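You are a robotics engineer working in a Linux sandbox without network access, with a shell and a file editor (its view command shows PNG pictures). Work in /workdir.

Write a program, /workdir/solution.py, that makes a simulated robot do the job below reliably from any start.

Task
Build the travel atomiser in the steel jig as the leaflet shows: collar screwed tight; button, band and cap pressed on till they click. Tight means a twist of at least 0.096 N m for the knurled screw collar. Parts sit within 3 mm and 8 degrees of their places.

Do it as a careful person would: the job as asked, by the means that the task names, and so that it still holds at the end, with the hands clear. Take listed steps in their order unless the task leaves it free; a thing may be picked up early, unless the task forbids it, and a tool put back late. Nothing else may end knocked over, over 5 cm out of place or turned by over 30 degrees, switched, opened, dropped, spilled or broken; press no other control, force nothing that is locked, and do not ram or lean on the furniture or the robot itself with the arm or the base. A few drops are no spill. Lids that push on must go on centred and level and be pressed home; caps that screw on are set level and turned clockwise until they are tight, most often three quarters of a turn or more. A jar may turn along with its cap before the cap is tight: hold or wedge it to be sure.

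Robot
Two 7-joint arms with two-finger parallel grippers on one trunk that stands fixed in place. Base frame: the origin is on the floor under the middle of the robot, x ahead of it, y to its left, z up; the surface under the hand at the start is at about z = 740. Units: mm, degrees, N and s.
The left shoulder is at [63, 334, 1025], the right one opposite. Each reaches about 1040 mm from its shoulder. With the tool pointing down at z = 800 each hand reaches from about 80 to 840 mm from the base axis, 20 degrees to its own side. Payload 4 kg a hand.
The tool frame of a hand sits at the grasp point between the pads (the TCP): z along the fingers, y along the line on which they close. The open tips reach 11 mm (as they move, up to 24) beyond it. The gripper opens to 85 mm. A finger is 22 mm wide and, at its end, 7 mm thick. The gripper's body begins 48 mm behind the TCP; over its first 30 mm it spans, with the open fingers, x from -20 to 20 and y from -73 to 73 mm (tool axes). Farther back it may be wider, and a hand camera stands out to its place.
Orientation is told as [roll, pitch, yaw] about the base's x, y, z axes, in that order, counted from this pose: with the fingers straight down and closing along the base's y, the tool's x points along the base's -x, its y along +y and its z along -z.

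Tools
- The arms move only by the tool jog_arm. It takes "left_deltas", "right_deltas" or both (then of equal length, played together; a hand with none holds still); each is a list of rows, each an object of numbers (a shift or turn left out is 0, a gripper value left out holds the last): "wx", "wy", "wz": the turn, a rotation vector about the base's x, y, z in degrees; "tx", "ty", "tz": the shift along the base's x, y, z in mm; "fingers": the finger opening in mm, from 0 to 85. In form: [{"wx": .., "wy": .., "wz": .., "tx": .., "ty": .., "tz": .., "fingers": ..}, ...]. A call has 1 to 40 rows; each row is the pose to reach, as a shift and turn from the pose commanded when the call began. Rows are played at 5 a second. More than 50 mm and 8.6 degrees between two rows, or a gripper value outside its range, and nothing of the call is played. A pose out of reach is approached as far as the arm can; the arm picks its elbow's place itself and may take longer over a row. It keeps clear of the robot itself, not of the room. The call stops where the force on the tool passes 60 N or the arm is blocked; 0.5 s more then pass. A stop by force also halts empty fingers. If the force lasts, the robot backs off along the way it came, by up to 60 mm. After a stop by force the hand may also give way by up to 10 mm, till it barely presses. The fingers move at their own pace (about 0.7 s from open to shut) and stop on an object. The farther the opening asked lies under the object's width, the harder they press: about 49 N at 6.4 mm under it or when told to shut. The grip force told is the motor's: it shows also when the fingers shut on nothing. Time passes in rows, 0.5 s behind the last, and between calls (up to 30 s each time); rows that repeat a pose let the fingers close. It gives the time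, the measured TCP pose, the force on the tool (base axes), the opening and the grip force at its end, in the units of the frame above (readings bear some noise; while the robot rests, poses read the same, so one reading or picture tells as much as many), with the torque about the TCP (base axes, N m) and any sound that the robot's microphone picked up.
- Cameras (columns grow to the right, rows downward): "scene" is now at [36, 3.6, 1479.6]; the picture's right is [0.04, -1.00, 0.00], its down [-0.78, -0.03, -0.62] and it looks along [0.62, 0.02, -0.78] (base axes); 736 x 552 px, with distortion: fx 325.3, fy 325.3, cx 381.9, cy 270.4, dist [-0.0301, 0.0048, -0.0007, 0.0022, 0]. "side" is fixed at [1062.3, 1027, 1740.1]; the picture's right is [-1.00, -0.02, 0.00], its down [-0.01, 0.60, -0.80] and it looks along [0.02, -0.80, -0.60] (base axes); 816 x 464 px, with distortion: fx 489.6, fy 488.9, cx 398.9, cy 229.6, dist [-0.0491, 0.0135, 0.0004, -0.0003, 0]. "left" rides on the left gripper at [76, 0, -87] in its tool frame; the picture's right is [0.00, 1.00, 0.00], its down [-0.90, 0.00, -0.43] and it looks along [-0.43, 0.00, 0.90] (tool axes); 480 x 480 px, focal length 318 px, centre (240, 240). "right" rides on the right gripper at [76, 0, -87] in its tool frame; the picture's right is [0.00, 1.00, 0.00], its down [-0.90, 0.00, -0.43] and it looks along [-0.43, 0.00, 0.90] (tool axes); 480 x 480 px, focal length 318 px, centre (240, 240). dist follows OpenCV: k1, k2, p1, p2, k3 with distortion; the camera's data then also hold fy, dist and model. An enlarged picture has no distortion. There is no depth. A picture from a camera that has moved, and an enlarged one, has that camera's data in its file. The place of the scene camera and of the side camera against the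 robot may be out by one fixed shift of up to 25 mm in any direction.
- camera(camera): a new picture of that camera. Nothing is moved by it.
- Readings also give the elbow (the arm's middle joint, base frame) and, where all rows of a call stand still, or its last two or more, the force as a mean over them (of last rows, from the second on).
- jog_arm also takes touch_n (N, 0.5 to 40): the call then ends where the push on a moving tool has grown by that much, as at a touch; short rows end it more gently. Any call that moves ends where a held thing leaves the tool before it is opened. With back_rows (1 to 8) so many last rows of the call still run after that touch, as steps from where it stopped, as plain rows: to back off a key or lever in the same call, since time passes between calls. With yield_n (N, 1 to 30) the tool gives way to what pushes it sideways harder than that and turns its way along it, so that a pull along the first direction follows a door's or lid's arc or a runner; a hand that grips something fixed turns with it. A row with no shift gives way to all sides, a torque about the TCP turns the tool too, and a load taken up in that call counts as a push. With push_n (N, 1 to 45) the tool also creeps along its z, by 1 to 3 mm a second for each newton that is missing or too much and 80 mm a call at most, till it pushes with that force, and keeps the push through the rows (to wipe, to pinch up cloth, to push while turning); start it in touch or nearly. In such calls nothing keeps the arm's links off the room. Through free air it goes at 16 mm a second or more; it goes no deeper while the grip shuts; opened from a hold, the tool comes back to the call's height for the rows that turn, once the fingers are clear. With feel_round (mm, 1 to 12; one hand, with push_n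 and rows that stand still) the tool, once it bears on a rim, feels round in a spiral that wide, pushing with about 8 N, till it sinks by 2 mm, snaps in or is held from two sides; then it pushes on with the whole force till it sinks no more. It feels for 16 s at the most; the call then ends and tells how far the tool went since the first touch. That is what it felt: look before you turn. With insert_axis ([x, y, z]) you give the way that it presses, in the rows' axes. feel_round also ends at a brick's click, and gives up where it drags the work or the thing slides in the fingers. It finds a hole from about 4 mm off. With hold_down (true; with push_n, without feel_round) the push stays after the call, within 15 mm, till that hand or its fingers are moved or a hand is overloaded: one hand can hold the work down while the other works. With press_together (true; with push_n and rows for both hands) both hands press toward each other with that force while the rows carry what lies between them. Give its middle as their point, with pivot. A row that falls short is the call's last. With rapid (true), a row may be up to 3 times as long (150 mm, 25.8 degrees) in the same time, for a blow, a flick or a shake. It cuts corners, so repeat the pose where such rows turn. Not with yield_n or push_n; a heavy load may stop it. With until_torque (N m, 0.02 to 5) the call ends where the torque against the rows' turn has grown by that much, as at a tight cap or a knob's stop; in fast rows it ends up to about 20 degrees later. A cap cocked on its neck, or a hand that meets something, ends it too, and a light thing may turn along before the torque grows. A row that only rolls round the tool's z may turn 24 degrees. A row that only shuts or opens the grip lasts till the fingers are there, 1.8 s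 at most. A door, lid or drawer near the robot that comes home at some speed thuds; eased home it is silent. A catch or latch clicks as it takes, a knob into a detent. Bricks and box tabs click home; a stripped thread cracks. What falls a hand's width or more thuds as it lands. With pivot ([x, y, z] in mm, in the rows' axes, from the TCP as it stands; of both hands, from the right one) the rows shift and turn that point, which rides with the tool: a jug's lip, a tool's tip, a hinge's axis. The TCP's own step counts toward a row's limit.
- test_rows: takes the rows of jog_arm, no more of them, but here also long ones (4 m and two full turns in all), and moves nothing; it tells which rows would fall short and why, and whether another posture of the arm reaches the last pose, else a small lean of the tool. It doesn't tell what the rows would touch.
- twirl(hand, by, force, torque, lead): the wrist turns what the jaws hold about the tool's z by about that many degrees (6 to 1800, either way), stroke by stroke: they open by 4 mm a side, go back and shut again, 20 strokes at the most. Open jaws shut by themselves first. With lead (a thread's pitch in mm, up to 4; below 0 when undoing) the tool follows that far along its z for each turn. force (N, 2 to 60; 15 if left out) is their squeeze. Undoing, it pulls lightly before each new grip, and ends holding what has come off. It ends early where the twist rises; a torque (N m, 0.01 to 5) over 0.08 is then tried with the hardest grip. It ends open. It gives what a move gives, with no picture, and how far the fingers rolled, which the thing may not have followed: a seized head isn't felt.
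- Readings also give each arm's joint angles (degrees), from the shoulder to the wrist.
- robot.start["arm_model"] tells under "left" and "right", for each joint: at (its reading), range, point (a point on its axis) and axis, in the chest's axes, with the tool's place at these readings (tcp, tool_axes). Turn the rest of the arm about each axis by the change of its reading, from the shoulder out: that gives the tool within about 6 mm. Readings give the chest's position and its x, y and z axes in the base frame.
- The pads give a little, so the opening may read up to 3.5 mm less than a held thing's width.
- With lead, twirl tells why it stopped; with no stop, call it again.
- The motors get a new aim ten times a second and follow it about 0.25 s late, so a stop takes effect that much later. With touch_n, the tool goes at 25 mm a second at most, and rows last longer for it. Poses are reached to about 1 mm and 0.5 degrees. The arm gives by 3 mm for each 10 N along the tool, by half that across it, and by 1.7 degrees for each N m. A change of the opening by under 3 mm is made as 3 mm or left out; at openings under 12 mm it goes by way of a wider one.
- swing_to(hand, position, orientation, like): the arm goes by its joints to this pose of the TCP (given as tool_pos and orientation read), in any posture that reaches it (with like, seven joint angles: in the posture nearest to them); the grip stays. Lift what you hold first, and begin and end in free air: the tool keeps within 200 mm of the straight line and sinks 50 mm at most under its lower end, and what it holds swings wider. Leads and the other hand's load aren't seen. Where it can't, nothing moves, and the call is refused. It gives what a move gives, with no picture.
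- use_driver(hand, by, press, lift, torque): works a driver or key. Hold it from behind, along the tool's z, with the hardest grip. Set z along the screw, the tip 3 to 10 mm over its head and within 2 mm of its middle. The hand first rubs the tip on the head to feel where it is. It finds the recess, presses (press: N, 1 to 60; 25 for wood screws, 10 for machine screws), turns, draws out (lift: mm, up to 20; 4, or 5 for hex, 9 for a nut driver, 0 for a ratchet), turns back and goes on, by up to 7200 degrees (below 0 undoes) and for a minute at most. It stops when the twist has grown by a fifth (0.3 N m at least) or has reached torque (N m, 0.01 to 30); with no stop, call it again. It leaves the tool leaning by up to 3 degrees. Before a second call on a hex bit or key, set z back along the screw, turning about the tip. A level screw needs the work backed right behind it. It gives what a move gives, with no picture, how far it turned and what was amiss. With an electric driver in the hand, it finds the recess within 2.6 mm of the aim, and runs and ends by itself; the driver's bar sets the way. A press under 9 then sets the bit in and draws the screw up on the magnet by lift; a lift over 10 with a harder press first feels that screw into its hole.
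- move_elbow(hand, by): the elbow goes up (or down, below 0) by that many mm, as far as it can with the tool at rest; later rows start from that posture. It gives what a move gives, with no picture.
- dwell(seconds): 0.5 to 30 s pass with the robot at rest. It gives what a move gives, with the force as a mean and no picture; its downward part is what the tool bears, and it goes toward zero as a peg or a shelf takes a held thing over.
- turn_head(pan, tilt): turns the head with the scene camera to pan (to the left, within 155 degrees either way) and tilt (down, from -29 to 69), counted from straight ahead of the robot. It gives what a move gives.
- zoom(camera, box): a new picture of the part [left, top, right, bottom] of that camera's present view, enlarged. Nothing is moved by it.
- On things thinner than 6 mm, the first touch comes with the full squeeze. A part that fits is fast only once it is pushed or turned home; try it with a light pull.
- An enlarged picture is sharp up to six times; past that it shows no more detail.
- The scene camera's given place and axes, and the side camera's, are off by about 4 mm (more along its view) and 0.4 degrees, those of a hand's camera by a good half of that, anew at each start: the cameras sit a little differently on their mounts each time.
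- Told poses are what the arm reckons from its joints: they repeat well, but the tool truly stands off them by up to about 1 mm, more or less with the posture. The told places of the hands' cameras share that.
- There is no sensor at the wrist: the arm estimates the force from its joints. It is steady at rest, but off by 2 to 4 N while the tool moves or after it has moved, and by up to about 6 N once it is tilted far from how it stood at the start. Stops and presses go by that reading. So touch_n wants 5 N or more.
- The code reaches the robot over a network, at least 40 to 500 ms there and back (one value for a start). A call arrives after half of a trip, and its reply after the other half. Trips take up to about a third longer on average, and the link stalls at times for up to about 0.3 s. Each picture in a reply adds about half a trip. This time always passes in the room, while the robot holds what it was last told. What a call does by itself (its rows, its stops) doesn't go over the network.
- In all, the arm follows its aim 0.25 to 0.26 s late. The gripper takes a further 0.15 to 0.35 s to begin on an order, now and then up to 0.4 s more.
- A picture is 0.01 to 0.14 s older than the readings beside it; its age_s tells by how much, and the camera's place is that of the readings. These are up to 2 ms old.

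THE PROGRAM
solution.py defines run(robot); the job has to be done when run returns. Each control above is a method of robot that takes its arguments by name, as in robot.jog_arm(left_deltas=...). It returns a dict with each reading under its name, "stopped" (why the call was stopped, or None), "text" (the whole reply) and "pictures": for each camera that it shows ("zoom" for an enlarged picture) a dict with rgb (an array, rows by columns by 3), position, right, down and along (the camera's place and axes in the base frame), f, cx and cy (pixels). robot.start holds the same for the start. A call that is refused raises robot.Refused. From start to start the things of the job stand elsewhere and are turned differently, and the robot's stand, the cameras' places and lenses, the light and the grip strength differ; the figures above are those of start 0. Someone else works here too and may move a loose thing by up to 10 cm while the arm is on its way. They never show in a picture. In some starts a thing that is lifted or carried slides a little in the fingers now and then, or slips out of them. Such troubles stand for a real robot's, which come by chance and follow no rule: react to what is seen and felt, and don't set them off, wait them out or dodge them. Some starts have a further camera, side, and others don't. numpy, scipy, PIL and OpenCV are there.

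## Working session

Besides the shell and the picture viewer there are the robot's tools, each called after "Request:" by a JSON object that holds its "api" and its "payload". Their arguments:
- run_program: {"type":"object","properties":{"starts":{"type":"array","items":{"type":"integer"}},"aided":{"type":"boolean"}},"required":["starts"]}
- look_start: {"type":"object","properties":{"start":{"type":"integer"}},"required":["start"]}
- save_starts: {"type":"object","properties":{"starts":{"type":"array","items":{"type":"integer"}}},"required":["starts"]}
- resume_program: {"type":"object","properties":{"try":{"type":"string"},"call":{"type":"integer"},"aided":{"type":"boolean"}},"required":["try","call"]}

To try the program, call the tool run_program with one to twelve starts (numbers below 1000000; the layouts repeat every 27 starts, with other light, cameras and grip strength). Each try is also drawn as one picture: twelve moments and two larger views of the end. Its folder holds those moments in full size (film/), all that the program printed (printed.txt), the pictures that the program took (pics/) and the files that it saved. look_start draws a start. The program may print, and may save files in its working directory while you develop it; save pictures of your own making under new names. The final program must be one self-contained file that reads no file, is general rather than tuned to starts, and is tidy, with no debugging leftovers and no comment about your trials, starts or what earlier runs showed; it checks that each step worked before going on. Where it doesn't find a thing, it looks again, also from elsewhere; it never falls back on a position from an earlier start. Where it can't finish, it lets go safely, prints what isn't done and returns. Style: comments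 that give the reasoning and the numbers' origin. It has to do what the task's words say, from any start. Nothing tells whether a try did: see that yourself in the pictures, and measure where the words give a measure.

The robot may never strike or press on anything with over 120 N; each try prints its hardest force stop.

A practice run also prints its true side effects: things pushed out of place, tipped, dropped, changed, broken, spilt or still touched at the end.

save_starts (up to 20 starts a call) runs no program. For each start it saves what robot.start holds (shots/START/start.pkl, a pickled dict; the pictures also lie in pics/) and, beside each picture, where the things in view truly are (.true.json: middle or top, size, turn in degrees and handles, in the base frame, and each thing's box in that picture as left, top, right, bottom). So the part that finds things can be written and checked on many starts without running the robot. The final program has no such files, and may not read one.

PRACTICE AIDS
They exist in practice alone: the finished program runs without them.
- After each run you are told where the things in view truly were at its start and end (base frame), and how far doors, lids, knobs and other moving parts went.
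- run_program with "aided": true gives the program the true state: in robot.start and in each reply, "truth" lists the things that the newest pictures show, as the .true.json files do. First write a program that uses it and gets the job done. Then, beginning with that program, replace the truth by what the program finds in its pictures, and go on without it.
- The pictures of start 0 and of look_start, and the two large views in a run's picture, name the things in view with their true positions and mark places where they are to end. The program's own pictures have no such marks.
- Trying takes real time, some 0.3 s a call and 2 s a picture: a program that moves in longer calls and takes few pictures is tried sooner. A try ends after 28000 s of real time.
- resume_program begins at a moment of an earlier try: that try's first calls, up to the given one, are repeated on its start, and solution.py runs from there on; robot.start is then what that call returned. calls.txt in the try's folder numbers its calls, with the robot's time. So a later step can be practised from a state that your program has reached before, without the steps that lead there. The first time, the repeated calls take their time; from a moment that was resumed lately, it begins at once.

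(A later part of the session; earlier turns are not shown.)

View /workdir/tmp/m0.png

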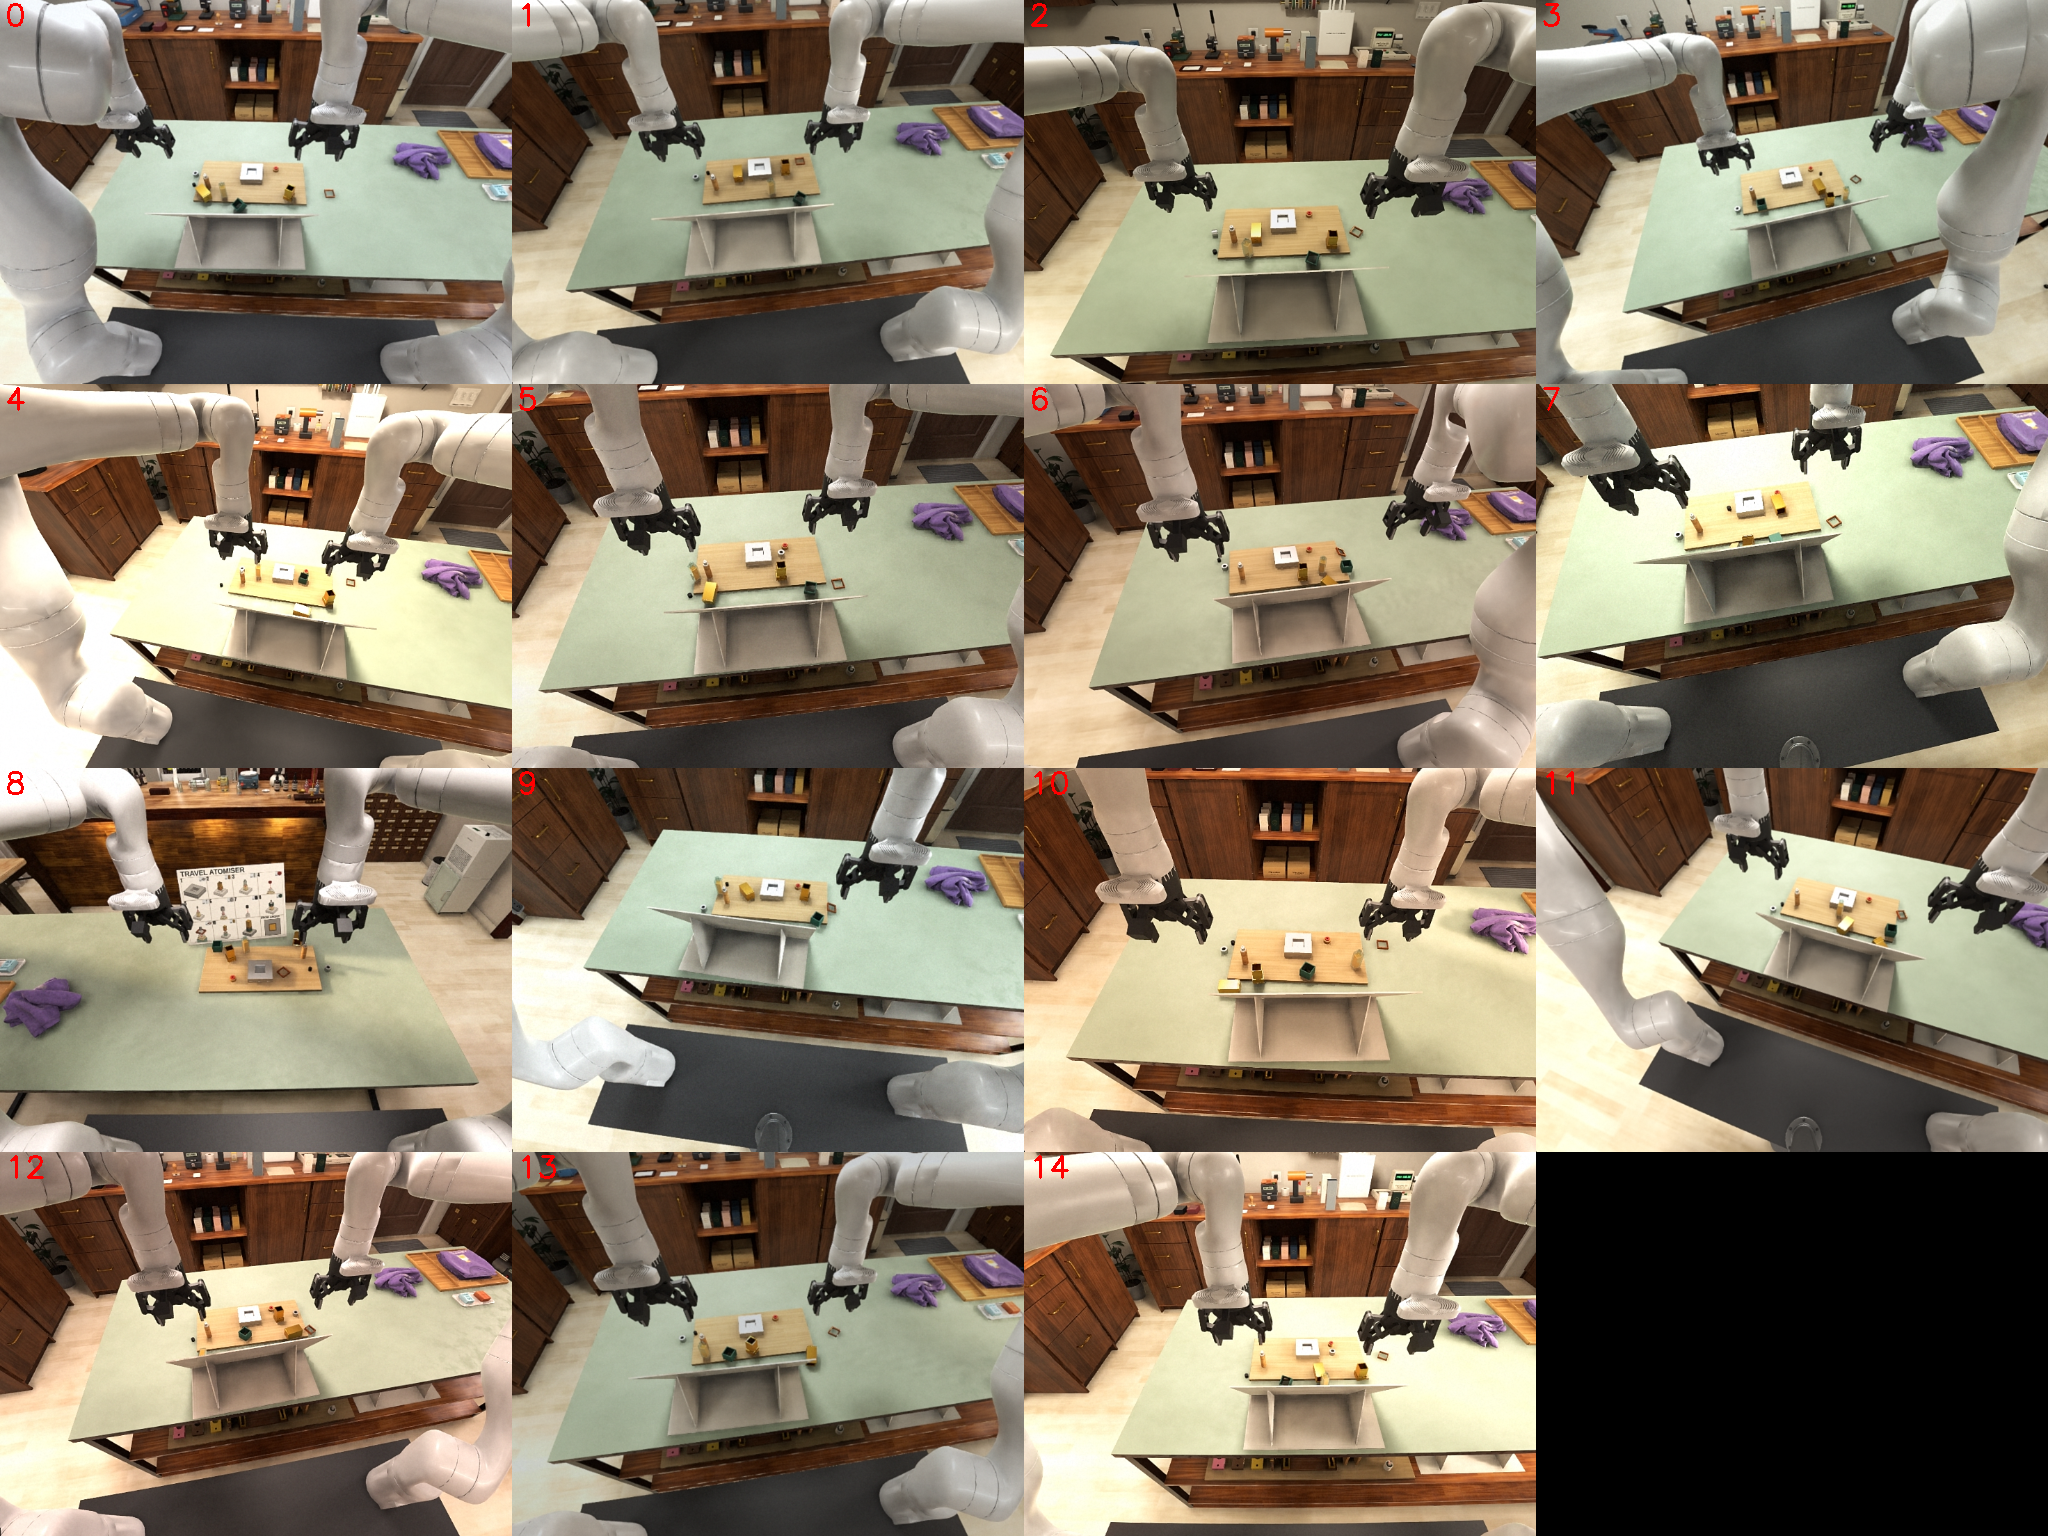

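```bash
cd /workdir; cat > solution.py <<'EOF'
import numpy as np, cv2, pickle
def run(robot):
    import inspect
    print([m for m in dir(robot) if not m.startswith('_')])
    r = robot.zoom(camera='scene', box=[250,130,420,255])
    print(r.keys(), r['text'])
    print({k:(v if k!='rgb' else v.shape) for k,v in r['pictures']['zoom'].items()})
    for box in ([255,150,345,218],[330,145,420,213],[265,185,355,253],[330,180,420,248]):
        r = robot.zoom(camera='scene', box=box)
    r = robot.jog_arm(left_deltas=[dict(tx=30,ty=-30)])
    print(r.keys(), r['text'], r['pictures'].keys())
    r = robot.camera(camera='left')
    print(r.keys(), r['text'], r['pictures'].keys())
    r = robot.zoom(camera='left', box=[0,0,480,480])
    print({k:(v if k!='rgb' else v.shape) for k,v in r['pictures']['zoom'].items()})
    r = robot.zoom(camera='left', box=[100,100,300,300])
    print({k:(v if k!='rgb' else v.shape) for k,v in r['pictures']['zoom'].items()})
    r = robot.test_rows(left_deltas=[dict(tx=300,ty=-30),dict(tx=600,ty=-30)])
    print(r)
EOF
```

```text
(no output)
```

Request:
{"api": "run_program", "payload": {"starts": [8], "aided": true}}

```text
start 8: the program ran to its end; ended at 4 s after 10 calls; force stops 0; side effects: none; picture: runs/004_start8/film.png
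truly, at the start (base frame, mm): square atomiser case middle [689.0, 126.0, 783.0], turned 113.0 degrees; square refill vial middle [728.0, 67.0, 792.0], turned 31.0 degrees; neck seal middle [585.0, 110.0, 764.0], turned -90.0 degrees; atomiser pump middle [690.0, -160.0, 795.0], turned -90.0 degrees; leather case sleeve middle [742.0, 183.0, 768.0], turned -90.0 degrees; knurled screw collar middle [633.0, -248.0, 749.0], turned -144.0 degrees; spray button middle [624.0, -178.0, 759.0], turned 15.0 degrees; copper trim band middle [614.0, -77.0, 756.0], turned 40.0 degrees; tall atomiser cap middle [786.0, -148.0, 763.0], turned -12.0 degrees; steel atomiser jig middle [615.0, 10.0, 764.0], turned -90.0 degrees; atomiser parts board middle [645.0, 10.0, 777.0], turned -90.0 degrees
truly, at the end (base frame, mm): square atomiser case middle [689.0, 126.0, 783.0], turned 113.0 degrees; square refill vial middle [728.0, 67.0, 792.0], turned 31.0 degrees; neck seal middle [585.0, 110.0, 764.0], turned -90.0 degrees; atomiser pump middle [690.0, -160.0, 795.0], turned -90.0 degrees; leather case sleeve middle [742.0, 183.0, 768.0], turned -90.0 degrees; knurled screw collar middle [633.0, -248.0, 749.0], turned -144.0 degrees; spray button middle [624.0, -178.0, 759.0], turned 15.0 degrees; copper trim band middle [614.0, -77.0, 756.0], turned 40.0 degrees; tall atomiser cap middle [786.0, -148.0, 763.0], turned -12.0 degrees; steel atomiser jig middle [615.0, 10.0, 764.0], turned -90.0 degrees; atomiser parts board middle [645.0, 10.0, 777.0], turned -90.0 degrees; atomiser leaflet middle [894.0, 114.0, 873.0], turned -84.0 degrees
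18.2, 'cx': 240.0, 'cy': 240.0, 'age_s': 0.035, 'rgb': (480, 480, 3)}
{'position': array([ 442.4,  207.8, 1144.9]), 'right': array([0.002 , 1.    , 0.0039]), 'down': array([ 0.9027, -0.0035,  0.4301]), 'along': array([ 0.4301,  0.0027, -0.9027]), 'f': 763.6, 'cx': 336.0, 'cy': 336.0, 'age_s': 0.034, 'rgb': (480, 480, 3)}
{'stopped': None, 'text': 'left hand would fall short: row 1, 2 (row 1: joint 4, 6 at its end (1 is at the shoulder); short by 124.0 mm and 0.0 degrees; no clear posture reaches the last pose from here)', 'left hand would fall short': 'row 1, 2 (row 1: joint 4, 6 at its end (1 is at the shoulder); short by 124.0 mm and 0.0 degrees; no clear posture reaches the last pose from here)', 'truth': [{'name': 'square atomiser case', 'centre': [689.0, 126.0, 783.0], 'size': [34.0, 34.0, 62.0], 'yaw': 113.0, 'tilt': 0, 'foot_top_z': [752.0, 814.0]}, {'name': 'square refill vial', 'centre': [728.0, 67.0, 792.0], 'size': [23.0, 23.0, 80.0], 'yaw': 31.0, 'tilt': 0, 'foot_top_z': [752.0, 832.0]}, {'name': 'neck seal', 'centre': [585.0, 110.0, 764.0], 'size': [15.0, 15.0, 10.0], 'yaw': -90.0, 'tilt': 0, 'foot_top_z': [759.0, 769.0]}, {'name': 'atomiser pump', 'centre': [690.0, -160.0, 795.0], 'size': [16.0, 16.0, 79.0], 'yaw': -90.0, 'tilt': 0, 'foot_top_z': [756.0, 835.0]}, {'name': 'leather case sleeve', 'centre': [742.0, 183.0, 768.0], 'size': [36.0, 36.0, 33.0], 'yaw': -90.0, 'tilt': 0, 'foot_top_z': [752.0, 785.0]}, {'name': 'knurled screw collar', 'centre': [633.0, -248.0, 749.0], 'size': [22.0, 23.0, 18.0], 'yaw': -144.0, 'tilt': 0, 'foot_top_z': [740.0, 758.0]}, {'name': 'spray button', 'centre': [624.0, -178.0, 759.0], 'size': [14.0, 14.0, 14.0], 'yaw': 15.0, 'tilt': 0, 'foot_top_z': [752.0, 766.0]}, {'name': 'copper trim band', 'centre': [614.0, -77.0, 756.0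], 'size': [37.0, 37.0, 9.0], 'yaw': 40.0, 'tilt': 0, 'foot_top_z': [752.0, 761.0]}, {'name': 'tall atomiser cap', 'centre': [786.0, -148.0, 763.0], 'size': [34.0, 34.0, 63.0], 'yaw': -12.0, 'tilt': 102, 'foot_top_z': [740.0, 787.0]}, {'name': 'steel atomiser jig', 'centre': [615.0, 10.0, 764.0], 'size': [90.0, 90.0, 24.0], 'yaw': -90.0, 'tilt': 0, 'foot_top_z': [752.0, 776.0]}, {'name': 'atomiser parts board', 'centre': [645.0, 10.0, 777.0], 'size': [440.0, 220.0, 74.0], 'yaw': -90.0, 'tilt': 0, 'foot_top_z': [740.0, 814.0]}, {'name': 'atomiser leaflet', 'centre': [894.0, 114.0, 873.0], 'size': [420.0, 193.0, 265.0], 'yaw': -84.0, 'tilt': 0, 'foot_top_z': [740.0, 1005.0]}], 'pictures': {}}
```

```bash
cd /workdir; ls -R runs/004_start8 | head -50; cut -c1-900 runs/004_start8/printed.txt | head -70; cat runs/004_start8/calls.txt
```

```text
runs/004_start8:
calls.txt
film
film.png
pics
printed.txt
solution.py

runs/004_start8/film:
00_0s.png
01_0s.png
02_0s.png
03_0s.png
04_0s.png
05_0s.png
06_4s.png
07_4s.png
08_4s.png
09_4s.png
10_4s.png
11_4s.png

runs/004_start8/pics:
000_left.json
000_left.png
000_right.json
000_right.png
000_scene.json
000_scene.png
000_side.json
000_side.png
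001_zoom.json
001_zoom.png
002_zoom.json
002_zoom.png
003_zoom.json
003_zoom.png
004_zoom.json
004_zoom.png
005_zoom.json
005_zoom.png
007_left.json
007_left.png
008_zoom.json
008_zoom.png
009_zoom.json
009_zoom.png
['Refused', 'start']
dict_keys(['stopped', 'text', '4.29 times; it has an f, cx and cy of its own', 'truth', 'pictures']) 4.29 times; it has an f, cx and cy of its own
{'position': array([  39.9,   -2.9, 1484.7]), 'right': array([-0.0303, -0.9995,  0.    ]), 'down': array([-0.7461,  0.0226, -0.6655]), 'along': array([ 0.6652, -0.0201, -0.7464]), 'f': 1498.1, 'cx': 572.4, 'cy': 612.3, 'age_s': 0.033, 'rgb': (550, 736, 3)}
dict_keys(['stopped', 'text', 't', 'left_tool_pos', 'left_orientation', 'left_contact_force', 'left_torque', 'left_grip_width', 'left_gripper_force', 'left_joint angles', 'left_elbow', 'right_tool_pos', 'right_orientation', 'right_contact_force', 'right_torque', 'right_grip_width', 'right_gripper_force', 'right_joint angles', 'right_elbow', "left joints allow a turn about the tool's z of", 'chest position', 'chest axes', 'head pan, tilt', 'truth', 'pictures']) t: 2.6
left_tool_pos: [518.2, 207.8, 1058.2]
left_orientation: [0.2, 0.1, 0.0]
left_contact_force: [-0.1, 0.9, 1.1]
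left_torque: [-0.44, 0.03, 0.01]
left_grip_width: 85.3
left_gripper_force: 0.1
left_joint angles: [-2.1, 25.5, -27.6, 74.4, 11.8, 83.0, 155.3]
left_elbow: [238.0, 342.9, 1406.0]
right_tool_pos: [438.4, -137.4, 1099.1]
right_orientation: [0.1, -0.1, -0.1]
right_contact_force: [-1.4, 0.0, 0.7]
right_torque: [-0.02, -0.13, 0.07]
right_grip_width: 85.3
right_gripper_force: 0.1
right_joint angles: [5.6, 17.7, -30.2, 78.1, 8.8, 86.4, 144.8]
right_elbow: [185.0, -324.0, 1427.0]
left joints allow a turn about the tool's z of: [60.0, -360.0]
chest position: [-0.1, -0.1, 1024.8]
chest axes: [[1.0, 0.0001, 0.0], [-0.0001, 1.0, 0.0], [0.0, 0.0, 1.0]]
head pan, tilt: [-1.7, 48.3] dict_keys([])
dict_keys(['stopped', 'text', 'taken', 'truth', 'pictures']) taken dict_keys(['left'])
{'position': array([ 442.5,  207.8, 1144.8]), 'right': array([0.0019, 1.    , 0.0039]), 'down': array([ 0.9028, -0.0035,  0.4299]), 'along': array([ 0.4299,  0.0027, -0.9028]), 'f': 318.2, 'cx': 240.0, 'cy': 240.0, 'age_s': 0.035, 'rgb': (480, 480, 3)}
{'position': array([ 442.4,  207.8, 1144.9]), 'right': array([0.002 , 1.    , 0.0039]), 'down': array([ 0.9027, -0.0035,  0.4301]), 'along': array([ 0.4301,  0.0027, -0.9027]), 'f': 763.6, 'cx': 336.0, 'cy': 336.0, 'age_s': 0.034, 'rgb': (480, 480, 3)}
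{'stopped': None, 'text': 'left hand would fall short: row 1, 2 (row 1: joint 4, 6 at its end (1 is at the shoulder); short by 124.0 mm and 0.0 degrees; no clear posture reaches the last pose from here)', 'left hand would fall short': 'row 1, 2 (row 1: joint 4, 6 at its end (1 is at the shoulder); short by 124.0 mm and 0.0 degrees; no clear posture reaches the last pose from here)', 'truth': [{'name': 'square atomiser case', 'centre': [689.0, 126.0, 783.0], 'size': [34.0, 34.0, 62.0], 'yaw': 113.0, 'tilt': 0, 'foot_top_z': [752.0, 814.0]}, {'name': 'square refill vial', 'centre': [728.0, 67.0, 792.0], 'size': [23.0, 23.0, 80.0], 'yaw': 31.0, 'tilt': 0, 'foot_top_z': [752.0, 832.0]}, {'name': 'neck seal', 'centre': [585.0, 110.0, 764.0], 'size': [15.0, 15.0, 10.0], 'yaw': -90.0, 'tilt': 0, 'foot_top_z': [759.0, 769.0]}, {'name': 'atomiser pump', 'centre': [690.0, -160.0, 795.0], 'size': [
1 0.2 s zoom
2 0.5 s zoom
3 0.9 s zoom
4 1.2 s zoom
5 1.6 s zoom
6 2.6 s jog_arm
7 2.8 s camera
8 3.2 s zoom
9 3.5 s zoom
10 3.8 s test_rows
```

View /workdir/runs/004_start8/pics/001_zoom.png

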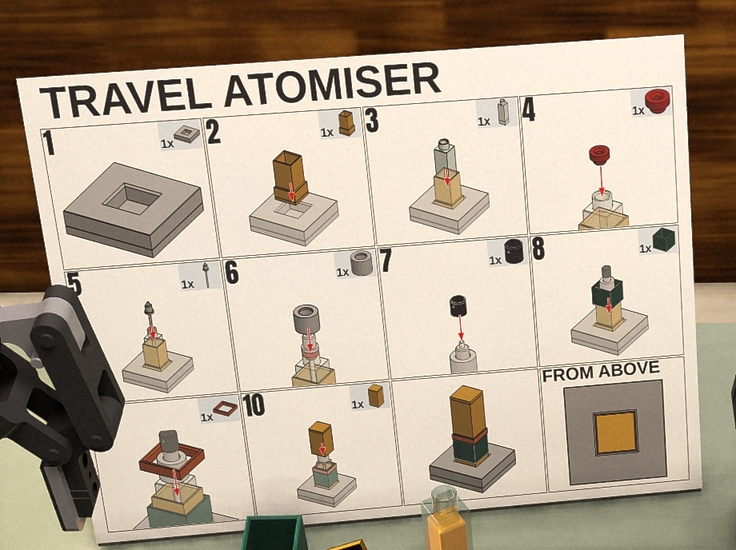

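```bash
cd /workdir; python3 -c "
import cv2,numpy as np
ims=[cv2.imread(f'runs/004_start8/pics/00{i}_zoom.png') for i in (2,3,4,5)]
print([i.shape for i in ims])
ims=[cv2.resize(i,(736,552)) for i in ims]
cv2.imwrite('tmp/a.png',np.vstack([np.hstack(ims[:2]),np.hstack(ims[2:])]))
"
```

```text
[(550, 736, 3), (550, 736, 3), (550, 736, 3), (550, 736, 3)]
```

View /workdir/tmp/a.png

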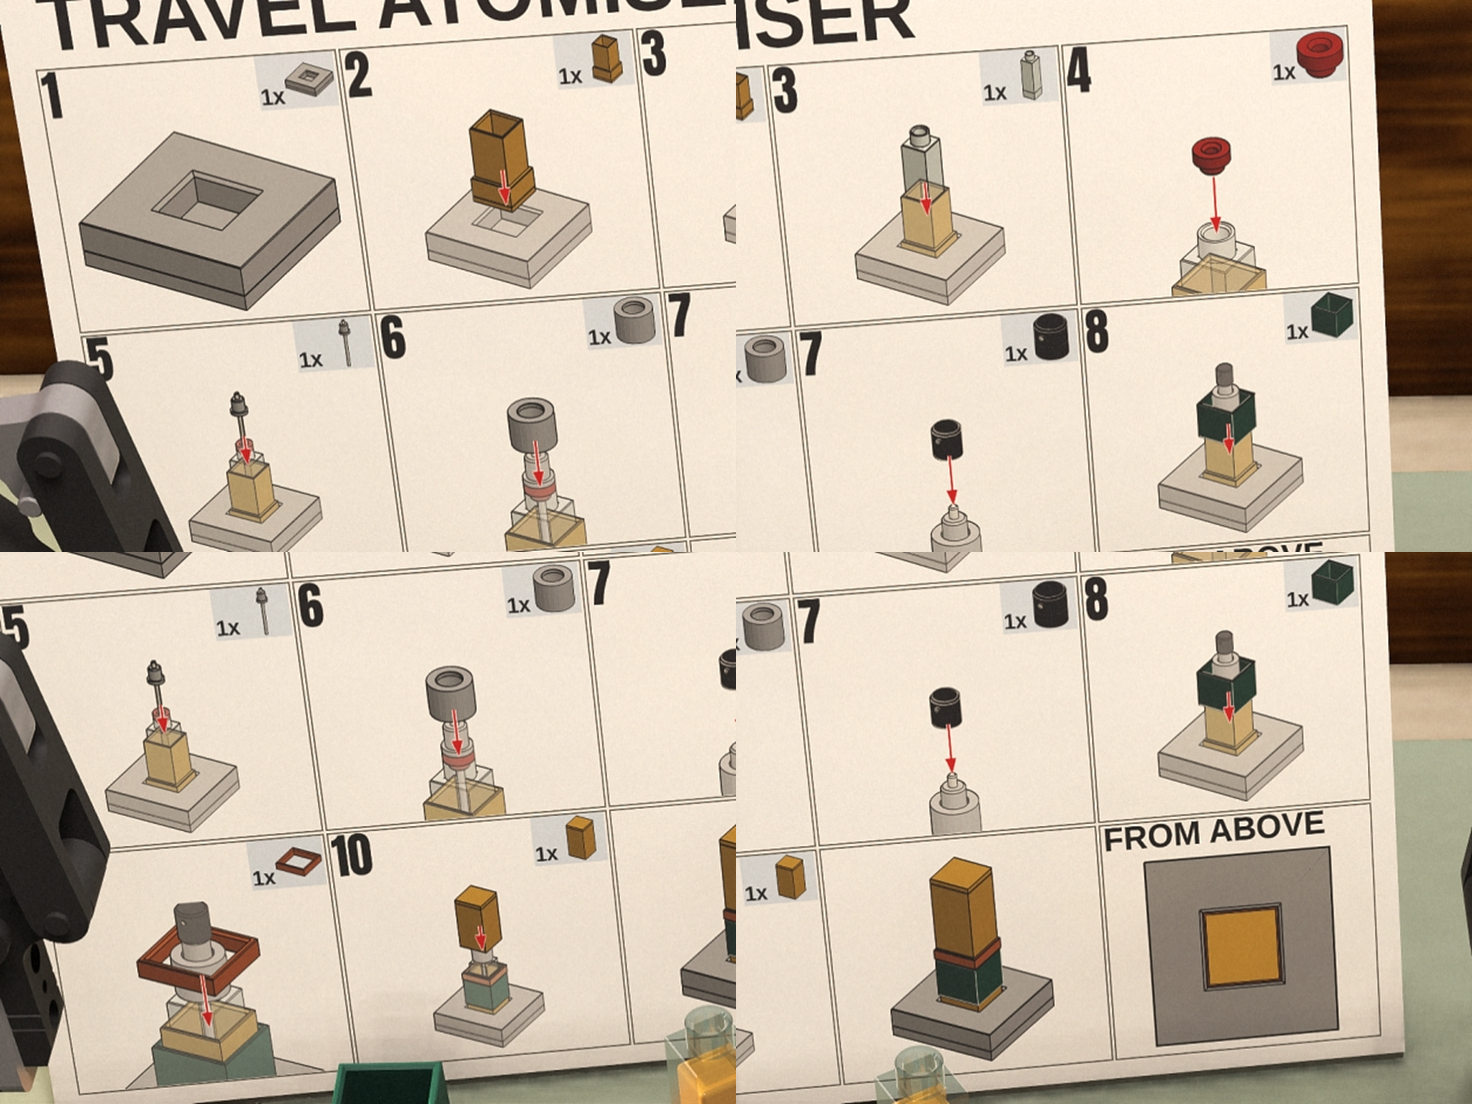

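```bash
cd /workdir; mkdir -p dev; cat > dev/explib.py <<'EOF'
import numpy as np, cv2, pickle, time
from scipy.spatial.transform import Rotation as Rot
R0 = np.diag([-1.,1,-1])
def rpy(r=0,p=0,y=0): return Rot.from_euler('xyz',[r,p,y],degrees=True).as_matrix()@R0
def Rz(a): return Rot.from_euler('z',a,degrees=True).as_matrix()
def Ry(a): return Rot.from_euler('y',a,degrees=True).as_matrix()
class Bot:
    def __init__(s, robot):
        s.r=robot; s.last=robot.start; s.truth={}
        s.note(robot.start)
    def note(s,r):
        if 'left_tool_pos' in r: s.last=r
        for t in r.get('truth',[]): s.truth[t['name']]=t
        return r
    def T(s,key):
        return [t for n,t in s.truth.items() if n.endswith(key)][0]
    def pose(s,h):
        return np.array(s.last[h+'_tool_pos'],float), rpy(*s.last[h+'_orientation'])
    def jog(s,h,rows,**k):
        return s.note(s.r.jog_arm(**{h+'_deltas':rows},**k))
    def rows(s,h,p,R=None,f=None,step=40,ang=8):
        p0,Rc=s.pose(h)
        d=np.array(p,float)-p0
        w=np.zeros(3) if R is None else np.degrees(Rot.from_matrix(R@Rc.T).as_rotvec())
        n=int(max(1,np.ceil(np.linalg.norm(d)/step),np.ceil(np.linalg.norm(w)/ang)))
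        rows=[]
        for i in range(1,n+1):
            a=i/n
            row=dict(zip(('tx','ty','tz','wx','wy','wz'),map(float,np.r_[d*a,w*a])))
            if f is not None: row['fingers']=f
            rows.append(row)
        return rows
    def go(s,h,p,R=None,f=None,step=40,ang=8,fix=0,**k):
        r=s.jog(h,s.rows(h,p,R,f,step,ang),**k)
        if r['stopped']: print('STOP',r['stopped'])
        for i in range(fix):
            r=s.jog(h,s.rows(h,p,R,f))
        return r
    def brief(s,h,tag=''):
        r=s.last
        known=('t:','left_','right_','chest','head','left joints','right joints')
        extra=[l for l in r['text'].split('\n') if not l.startswith(known)]
        print(tag,'t',r['t'],'p',r[h+'_tool_pos'],'o',r[h+'_orientation'],'F',r[h+'_contact_force'],'T',r[h+'_torque'],'w',r[h+'_grip_width'],'gf',r[h+'_gripper_force'],r['stopped'] or '',extra or '')
    def zoom_at(s,cam,P,half_mm):
        p,R=s.pose(cam)
        c=p+R@np.array([76,0,-87.]); al=R@np.array([-.429,0,.9033]); dn=R@np.array([-.9033,0,-.429]); ri=R[:,1]
        d=np.array(P)-c; z=d@al
        u=240+318.2*(d@ri)/z; v=240+318.2*(d@dn)/z; hw=max(40,318.2*half_mm/z)
        hw=min(hw,240);u=np.clip(u,hw,480-hw);v=np.clip(v,hw,480-hw)
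        return s.note(s.r.zoom(camera=cam,box=[float(u-hw),float(v-hw),float(u+hw),float(v+hw)]))
EOF
cat dev/explib.py > solution.py; cat >> solution.py <<'EOF'
def run(robot):
    b=Bot(robot)
    # left hand: case, vial, seal, sleeve, jig ; right hand: pump, collar, button, band, cap
    for h,names in (('left',['jig','seal','case','vial','sleeve']),('right',['band','button','collar','pump','cap'])):
        home=b.pose(h)
        for n in names:
            t=b.T(n); c=np.array(t['centre']); top=t['foot_top_z'][1]
            for tilt,yaw in ((0,0),(-35,0),(20,0)):
                R=Rz(yaw)@rpy(0,tilt,0)
                al=R@np.array([-.429,0,.9033]); dn=R@np.array([-.9033,0,-.429])
                dist=190 if tilt>=0 else 230
                cam=c-dist*(al-0.15*dn)
                p=cam-R@np.array([76,0,-87.])
                while p[2]<max(top+35,865 if n not in('seal','jig','band') else 830):
                    dist+=5; p=c-dist*(al-0.15*dn)-R@np.array([76,0,-87.])
                b.go(h,p,R)
                b.brief(h,n+' %d'%tilt)
                b.zoom_at(h,c,max(t['size'])*0.65)
        b.go(h,*home)
        if h=='left': b.go(h,home[0]+[0,150,0])
EOF
```

```text
(no output)
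```

Request:
{"api": "run_program", "payload": {"starts": [8], "aided": true}}

```text
start 8: the program ran to its end; ended at 92 s after 63 calls; force stops 0; side effects: none; picture: runs/005_start8/film.png
truly, at the start (base frame, mm): square atomiser case middle [689.0, 126.0, 783.0], turned 113.0 degrees; square refill vial middle [728.0, 67.0, 792.0], turned 31.0 degrees; neck seal middle [585.0, 110.0, 764.0], turned -90.0 degrees; atomiser pump middle [690.0, -160.0, 795.0], turned -90.0 degrees; leather case sleeve middle [742.0, 183.0, 768.0], turned -90.0 degrees; knurled screw collar middle [633.0, -248.0, 749.0], turned -144.0 degrees; spray button middle [624.0, -178.0, 759.0], turned 15.0 degrees; copper trim band middle [614.0, -77.0, 756.0], turned 40.0 degrees; tall atomiser cap middle [786.0, -148.0, 763.0], turned -12.0 degrees; steel atomiser jig middle [615.0, 10.0, 764.0], turned -90.0 degrees; atomiser parts board middle [645.0, 10.0, 777.0], turned -90.0 degrees
truly, at the end (base frame, mm): square atomiser case middle [689.0, 126.0, 783.0], turned 113.0 degrees; square refill vial middle [728.0, 67.0, 792.0], turned 31.0 degrees; neck seal middle [585.0, 110.0, 764.0], turned -90.0 degrees; atomiser pump middle [690.0, -160.0, 795.0], turned -90.0 degrees; leather case sleeve middle [742.0, 183.0, 768.0], turned -90.0 degrees; knurled screw collar middle [633.0, -248.0, 749.0], turned -144.0 degrees; spray button middle [624.0, -178.0, 759.0], turned 15.0 degrees; copper trim band middle [614.0, -77.0, 756.0], turned 40.0 degrees; tall atomiser cap middle [786.0, -148.0, 763.0], turned -12.0 degrees; steel atomiser jig middle [615.0, 10.0, 764.0], turned -90.0 degrees; atomiser parts board middle [645.0, 10.0, 777.0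], turned -90.0 degrees
 49.7 p [542.3, -77.5, 872.1] o [0.1, -35.0, 0.2] F [-0.4, -1.7, -0.2] T [0.22, -0.25, 0.15] w 85.3 gf 0.0  
band 20 t 53.2 p [654.5, -76.1, 842.9] o [-0.4, 14.7, -0.1] F [-1.3, -1.7, 0.5] T [0.32, -0.15, 0.02] w 85.3 gf 0.0  ['right hand out of reach, approached as far as the arm can: row 7 (row 7: the arm is stretched; short by 13.0 mm and 5.0 degrees)']
button 0 t 55.2 p [640.0, -179.0, 865.7] o [0.0, -0.3, 0.1] F [-1.5, 2.1, 0.3] T [-0.4, -0.3, -0.03] w 85.3 gf 0.0  
button -35 t 58.2 p [553.9, -177.2, 874.7] o [0.1, -34.7, -0.1] F [-1.0, -0.3, 0.7] T [0.11, -0.09, 0.14] w 85.3 gf 0.1  
button 20 t 64.1 p [672.1, -178.1, 869.2] o [0.1, 17.5, 0.2] F [-0.9, 0.4, 0.3] T [-0.17, -0.16, 0.22] w 85.3 gf 0.0  ['right hand out of reach, approached as far as the arm can: row 7 (row 7: joint 6 at its end (1 is at the shoulder); short by 6.0 mm and 2.0 degrees)']
collar 0 t 66.5 p [647.5, -248.0, 865.3] o [-0.1, 0.1, 0.1] F [-1.0, 0.3, 1.0] T [-0.01, -0.19, 0.1] w 85.3 gf 0.0  
collar -35 t 69.1 p [558.2, -248.0, 867.8] o [0.3, -35.1, -0.5] F [-1.0, 0.9, 0.2] T [-0.1, -0.25, -0.08] w 85.3 gf 0.1  
collar 20 t 72.6 p [681.1, -248.2, 868.2] o [-0.1, 17.6, 0.3] F [-1.5, 0.3, -0.1] T [-0.02, -0.11, 0.29] w 85.3 gf 0.0  ['right hand out of reach, approached as far as the arm can: row 7 (row 7: the arm is stretched; short by 6.0 mm and 2.0 degrees)']
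pump 0 t 75.2 p [709.9, -161.2, 891.2] o [0.1, 0.0, -0.2] F [-0.8, -0.3, -1.3] T [-0.12, -0.09, 0.09] w 85.3 gf 0.1  
pump -35 t 78.2 p [619.3, -159.1, 910.8] o [0.3, -34.9, -0.1] F [-1.3, -0.9, 0.6] T [0.07, -0.18, 0.04] w 85.3 gf 0.1  
pump 20 t 81.5 p [714.2, -160.5, 885.3] o [0.0, 7.7, 0.1] F [-0.4, -0.1, 1.4] T [0.0, -0.08, 0.01] w 85.3 gf 0.1  ['right hand out of reach, approached as far as the arm can: row 6 (row 6: joint 4 at its end (1 is at the shoulder); short by 11.0 mm and 4.0 degrees)']
cap 0 t 83.3 p [717.9, -159.4, 884.4] o [0.0, 7.0, 0.1] F [-1.9, -1.8, 1.0] T [0.37, -0.25, 0.07] w 85.3 gf 0.2  ['right hand out of reach, approached as far as the arm can: row 1 (row 1: joint 4 at its end (1 is at the shoulder); short by 27.0 mm and 2.0 degrees)']
cap -35 t 86.2 p [715.2, -149.3, 880.0] o [0.2, -35.2, 0.1] F [-2.4, -1.3, -0.7] T [0.39, -0.44, 0.13] w 85.3 gf 0.1  
cap 20 t 88.6 p [781.4, -146.9, 871.9] o [0.0, -5.5, 0.0] F [-1.8, -0.2, -0.1] T [0.16, -0.28, 0.14] w 85.3 gf 0.0  ['right hand out of reach, approached as far as the arm can: row 4 (row 4: the arm is stretched; short by 4.0 mm and 2.0 degrees)']
```

```bash
cd /workdir; cat > dev/mont.py <<'EOF'
import sys,cv2,numpy as np,glob
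def mont(files,out,cols=3,size=None,label=True):
    ims=[]
    for f in files:
        im=cv2.imread(f) if isinstance(f,str) else f.copy()
        if size: im=cv2.resize(im,(size,size*im.shape[0]//im.shape[1]),interpolation=cv2.INTER_AREA)
        if label and isinstance(f,str): cv2.putText(im,f.split('/')[-1][:-4],(3,14),0,0.5,(255,0,255),1)
        ims.append(im)
    H=max(i.shape[0] for i in ims);W=max(i.shape[1] for i in ims)
    ims=[cv2.copyMakeBorder(i,0,H-i.shape[0],0,W-i.shape[1],0) for i in ims]
    while len(ims)%cols: ims.append(ims[0]*0)
    cv2.imwrite(out,np.vstack([np.hstack(ims[i:i+cols]) for i in range(0,len(ims),cols)]))
if __name__=='__main__':
    mont(sys.argv[4:],sys.argv[1],int(sys.argv[2]),int(sys.argv[3]) or None)
EOF
F=($(ls runs/005_start8/pics/*zoom.png)); echo ${#F[@]}; python3 dev/mont.py tmp/a.png 3 420 ${F[@]:0:9};  python3 dev/mont.py tmp/b.png 3 420 ${F[@]:9:9}; python3 dev/mont.py tmp/c.png 3 420 ${F[@]:18:12}; head -15 runs/005_start8/printed.txt | cut -c1-330
```

```text
30
jig 0 t 3.2 p [636.1, 11.3, 862.6] o [0.1, 0.0, -0.1] F [-0.1, 2.6, 2.4] T [-0.37, 0.01, -0.12] w 85.3 gf 0.1  
jig -35 t 6.2 p [543.9, 8.7, 878.0] o [-0.2, -34.9, 0.1] F [1.7, 1.2, 0.6] T [-0.05, 0.24, -0.32] w 85.3 gf 0.1  
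jig 20 t 9.0 p [645.5, 9.6, 853.3] o [-0.2, 10.5, 0.0] F [0.1, 1.5, 1.1] T [-0.35, 0.02, 0.17] w 85.3 gf 0.0  ['left hand out of reach, approached as far as the arm can: row 6 (row 6: the arm is stretched; short by 4.0 mm and 1.0 degrees)']
seal 0 t 11.1 p [605.4, 110.1, 860.5] o [0.2, -0.1, 0.1] F [-1.1, 3.2, 0.6] T [-0.42, -0.07, 0.08] w 85.3 gf 0.1  
seal -35 t 13.6 p [513.8, 110.0, 880.6] o [0.0, -34.5, 0.0] F [3.0, 0.8, 0.7] T [-0.08, 0.42, -0.26] w 85.3 gf 0.1  
seal 20 t 17.1 p [637.1, 110.2, 847.8] o [-0.4, 19.9, -0.1] F [-1.0, 1.9, 0.8] T [-0.41, -0.14, 0.24] w 85.3 gf 0.0  
case 0 t 18.9 p [709.3, 126.3, 879.8] o [0.4, -0.2, 0.0] F [-0.5, 2.2, 1.6] T [-0.45, -0.01, 0.02] w 85.3 gf 0.0  
case -35 t 21.4 p [618.0, 126.5, 899.2] o [-0.3, -34.8, 0.1] F [2.2, 3.0, 0.2] T [-0.44, 0.17, -0.33] w 85.3 gf 0.1  
case 20 t 24.5 p [710.5, 125.3, 874.0] o [0.2, 6.4, -0.1] F [-0.4, 3.0, 0.8] T [-0.65, -0.06, -0.02] w 85.3 gf 0.0  ['left hand out of reach, approached as far as the arm can: row 6 (row 6: the arm is stretched; short by 14.0 mm and 6.0 degrees)']
vial 0 t 26.0 p [720.8, 106.2, 878.4] o [0.1, 3.7, 0.0] F [-0.6, 3.2, 1.2] T [-0.6, 0.1, -0.03] w 85.3 gf 0.0  ['left hand out of reach, approached as far as the arm can: row 1 (row 1: joint 4 at its end (1 is at the shoulder); short by 13.0 mm and 1.0 degrees)']
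vial -35 t 28.9 p [657.9, 67.5, 909.2] o [-0.4, -35.3, 0.1] F [2.3, 2.9, 1.2] T [-0.3, 0.4, -0.44] w 85.3 gf 0.1  
vial 20 t 31.6 p [730.4, 67.1, 888.6] o [0.0, -2.1, -0.3] F [1.2, 1.8, 1.5] T [-0.56, 0.4, -0.02] w 85.3 gf 0.1  ['left hand out of reach, approached as far as the arm can: row 5 (row 5: the arm is stretched; short by 15.0 mm and 6.0 degrees)']
sleeve 0 t 33.6 p [760.6, 183.4, 868.9] o [0.1, 0.1, 0.1] F [0.1, 2.5, -0.2] T [-0.42, 0.06, -0.04] w 85.3 gf 0.1  
sleeve -35 t 36.7 p [671.1, 182.0, 885.0] o [0.0, -34.9, 0.0] F [1.4, 2.9, 1.0] T [-0.28, 0.33, -0.37] w 85.3 gf 0.0  
sleeve 20 t 39.9 p [754.2, 182.7, 873.7] o [-0.2, 1.6, 0.0] F [1.4, 3.5, 2.8] T [-0.62, 0.31, 0.02] w 85.3 gf 0.0  ['left hand out of reach, approached as far as the arm can: row 5 (row 5: joint 4 at its end (1 is at the shoulder); short by 6.0 mm and 3.0 degrees)']
```

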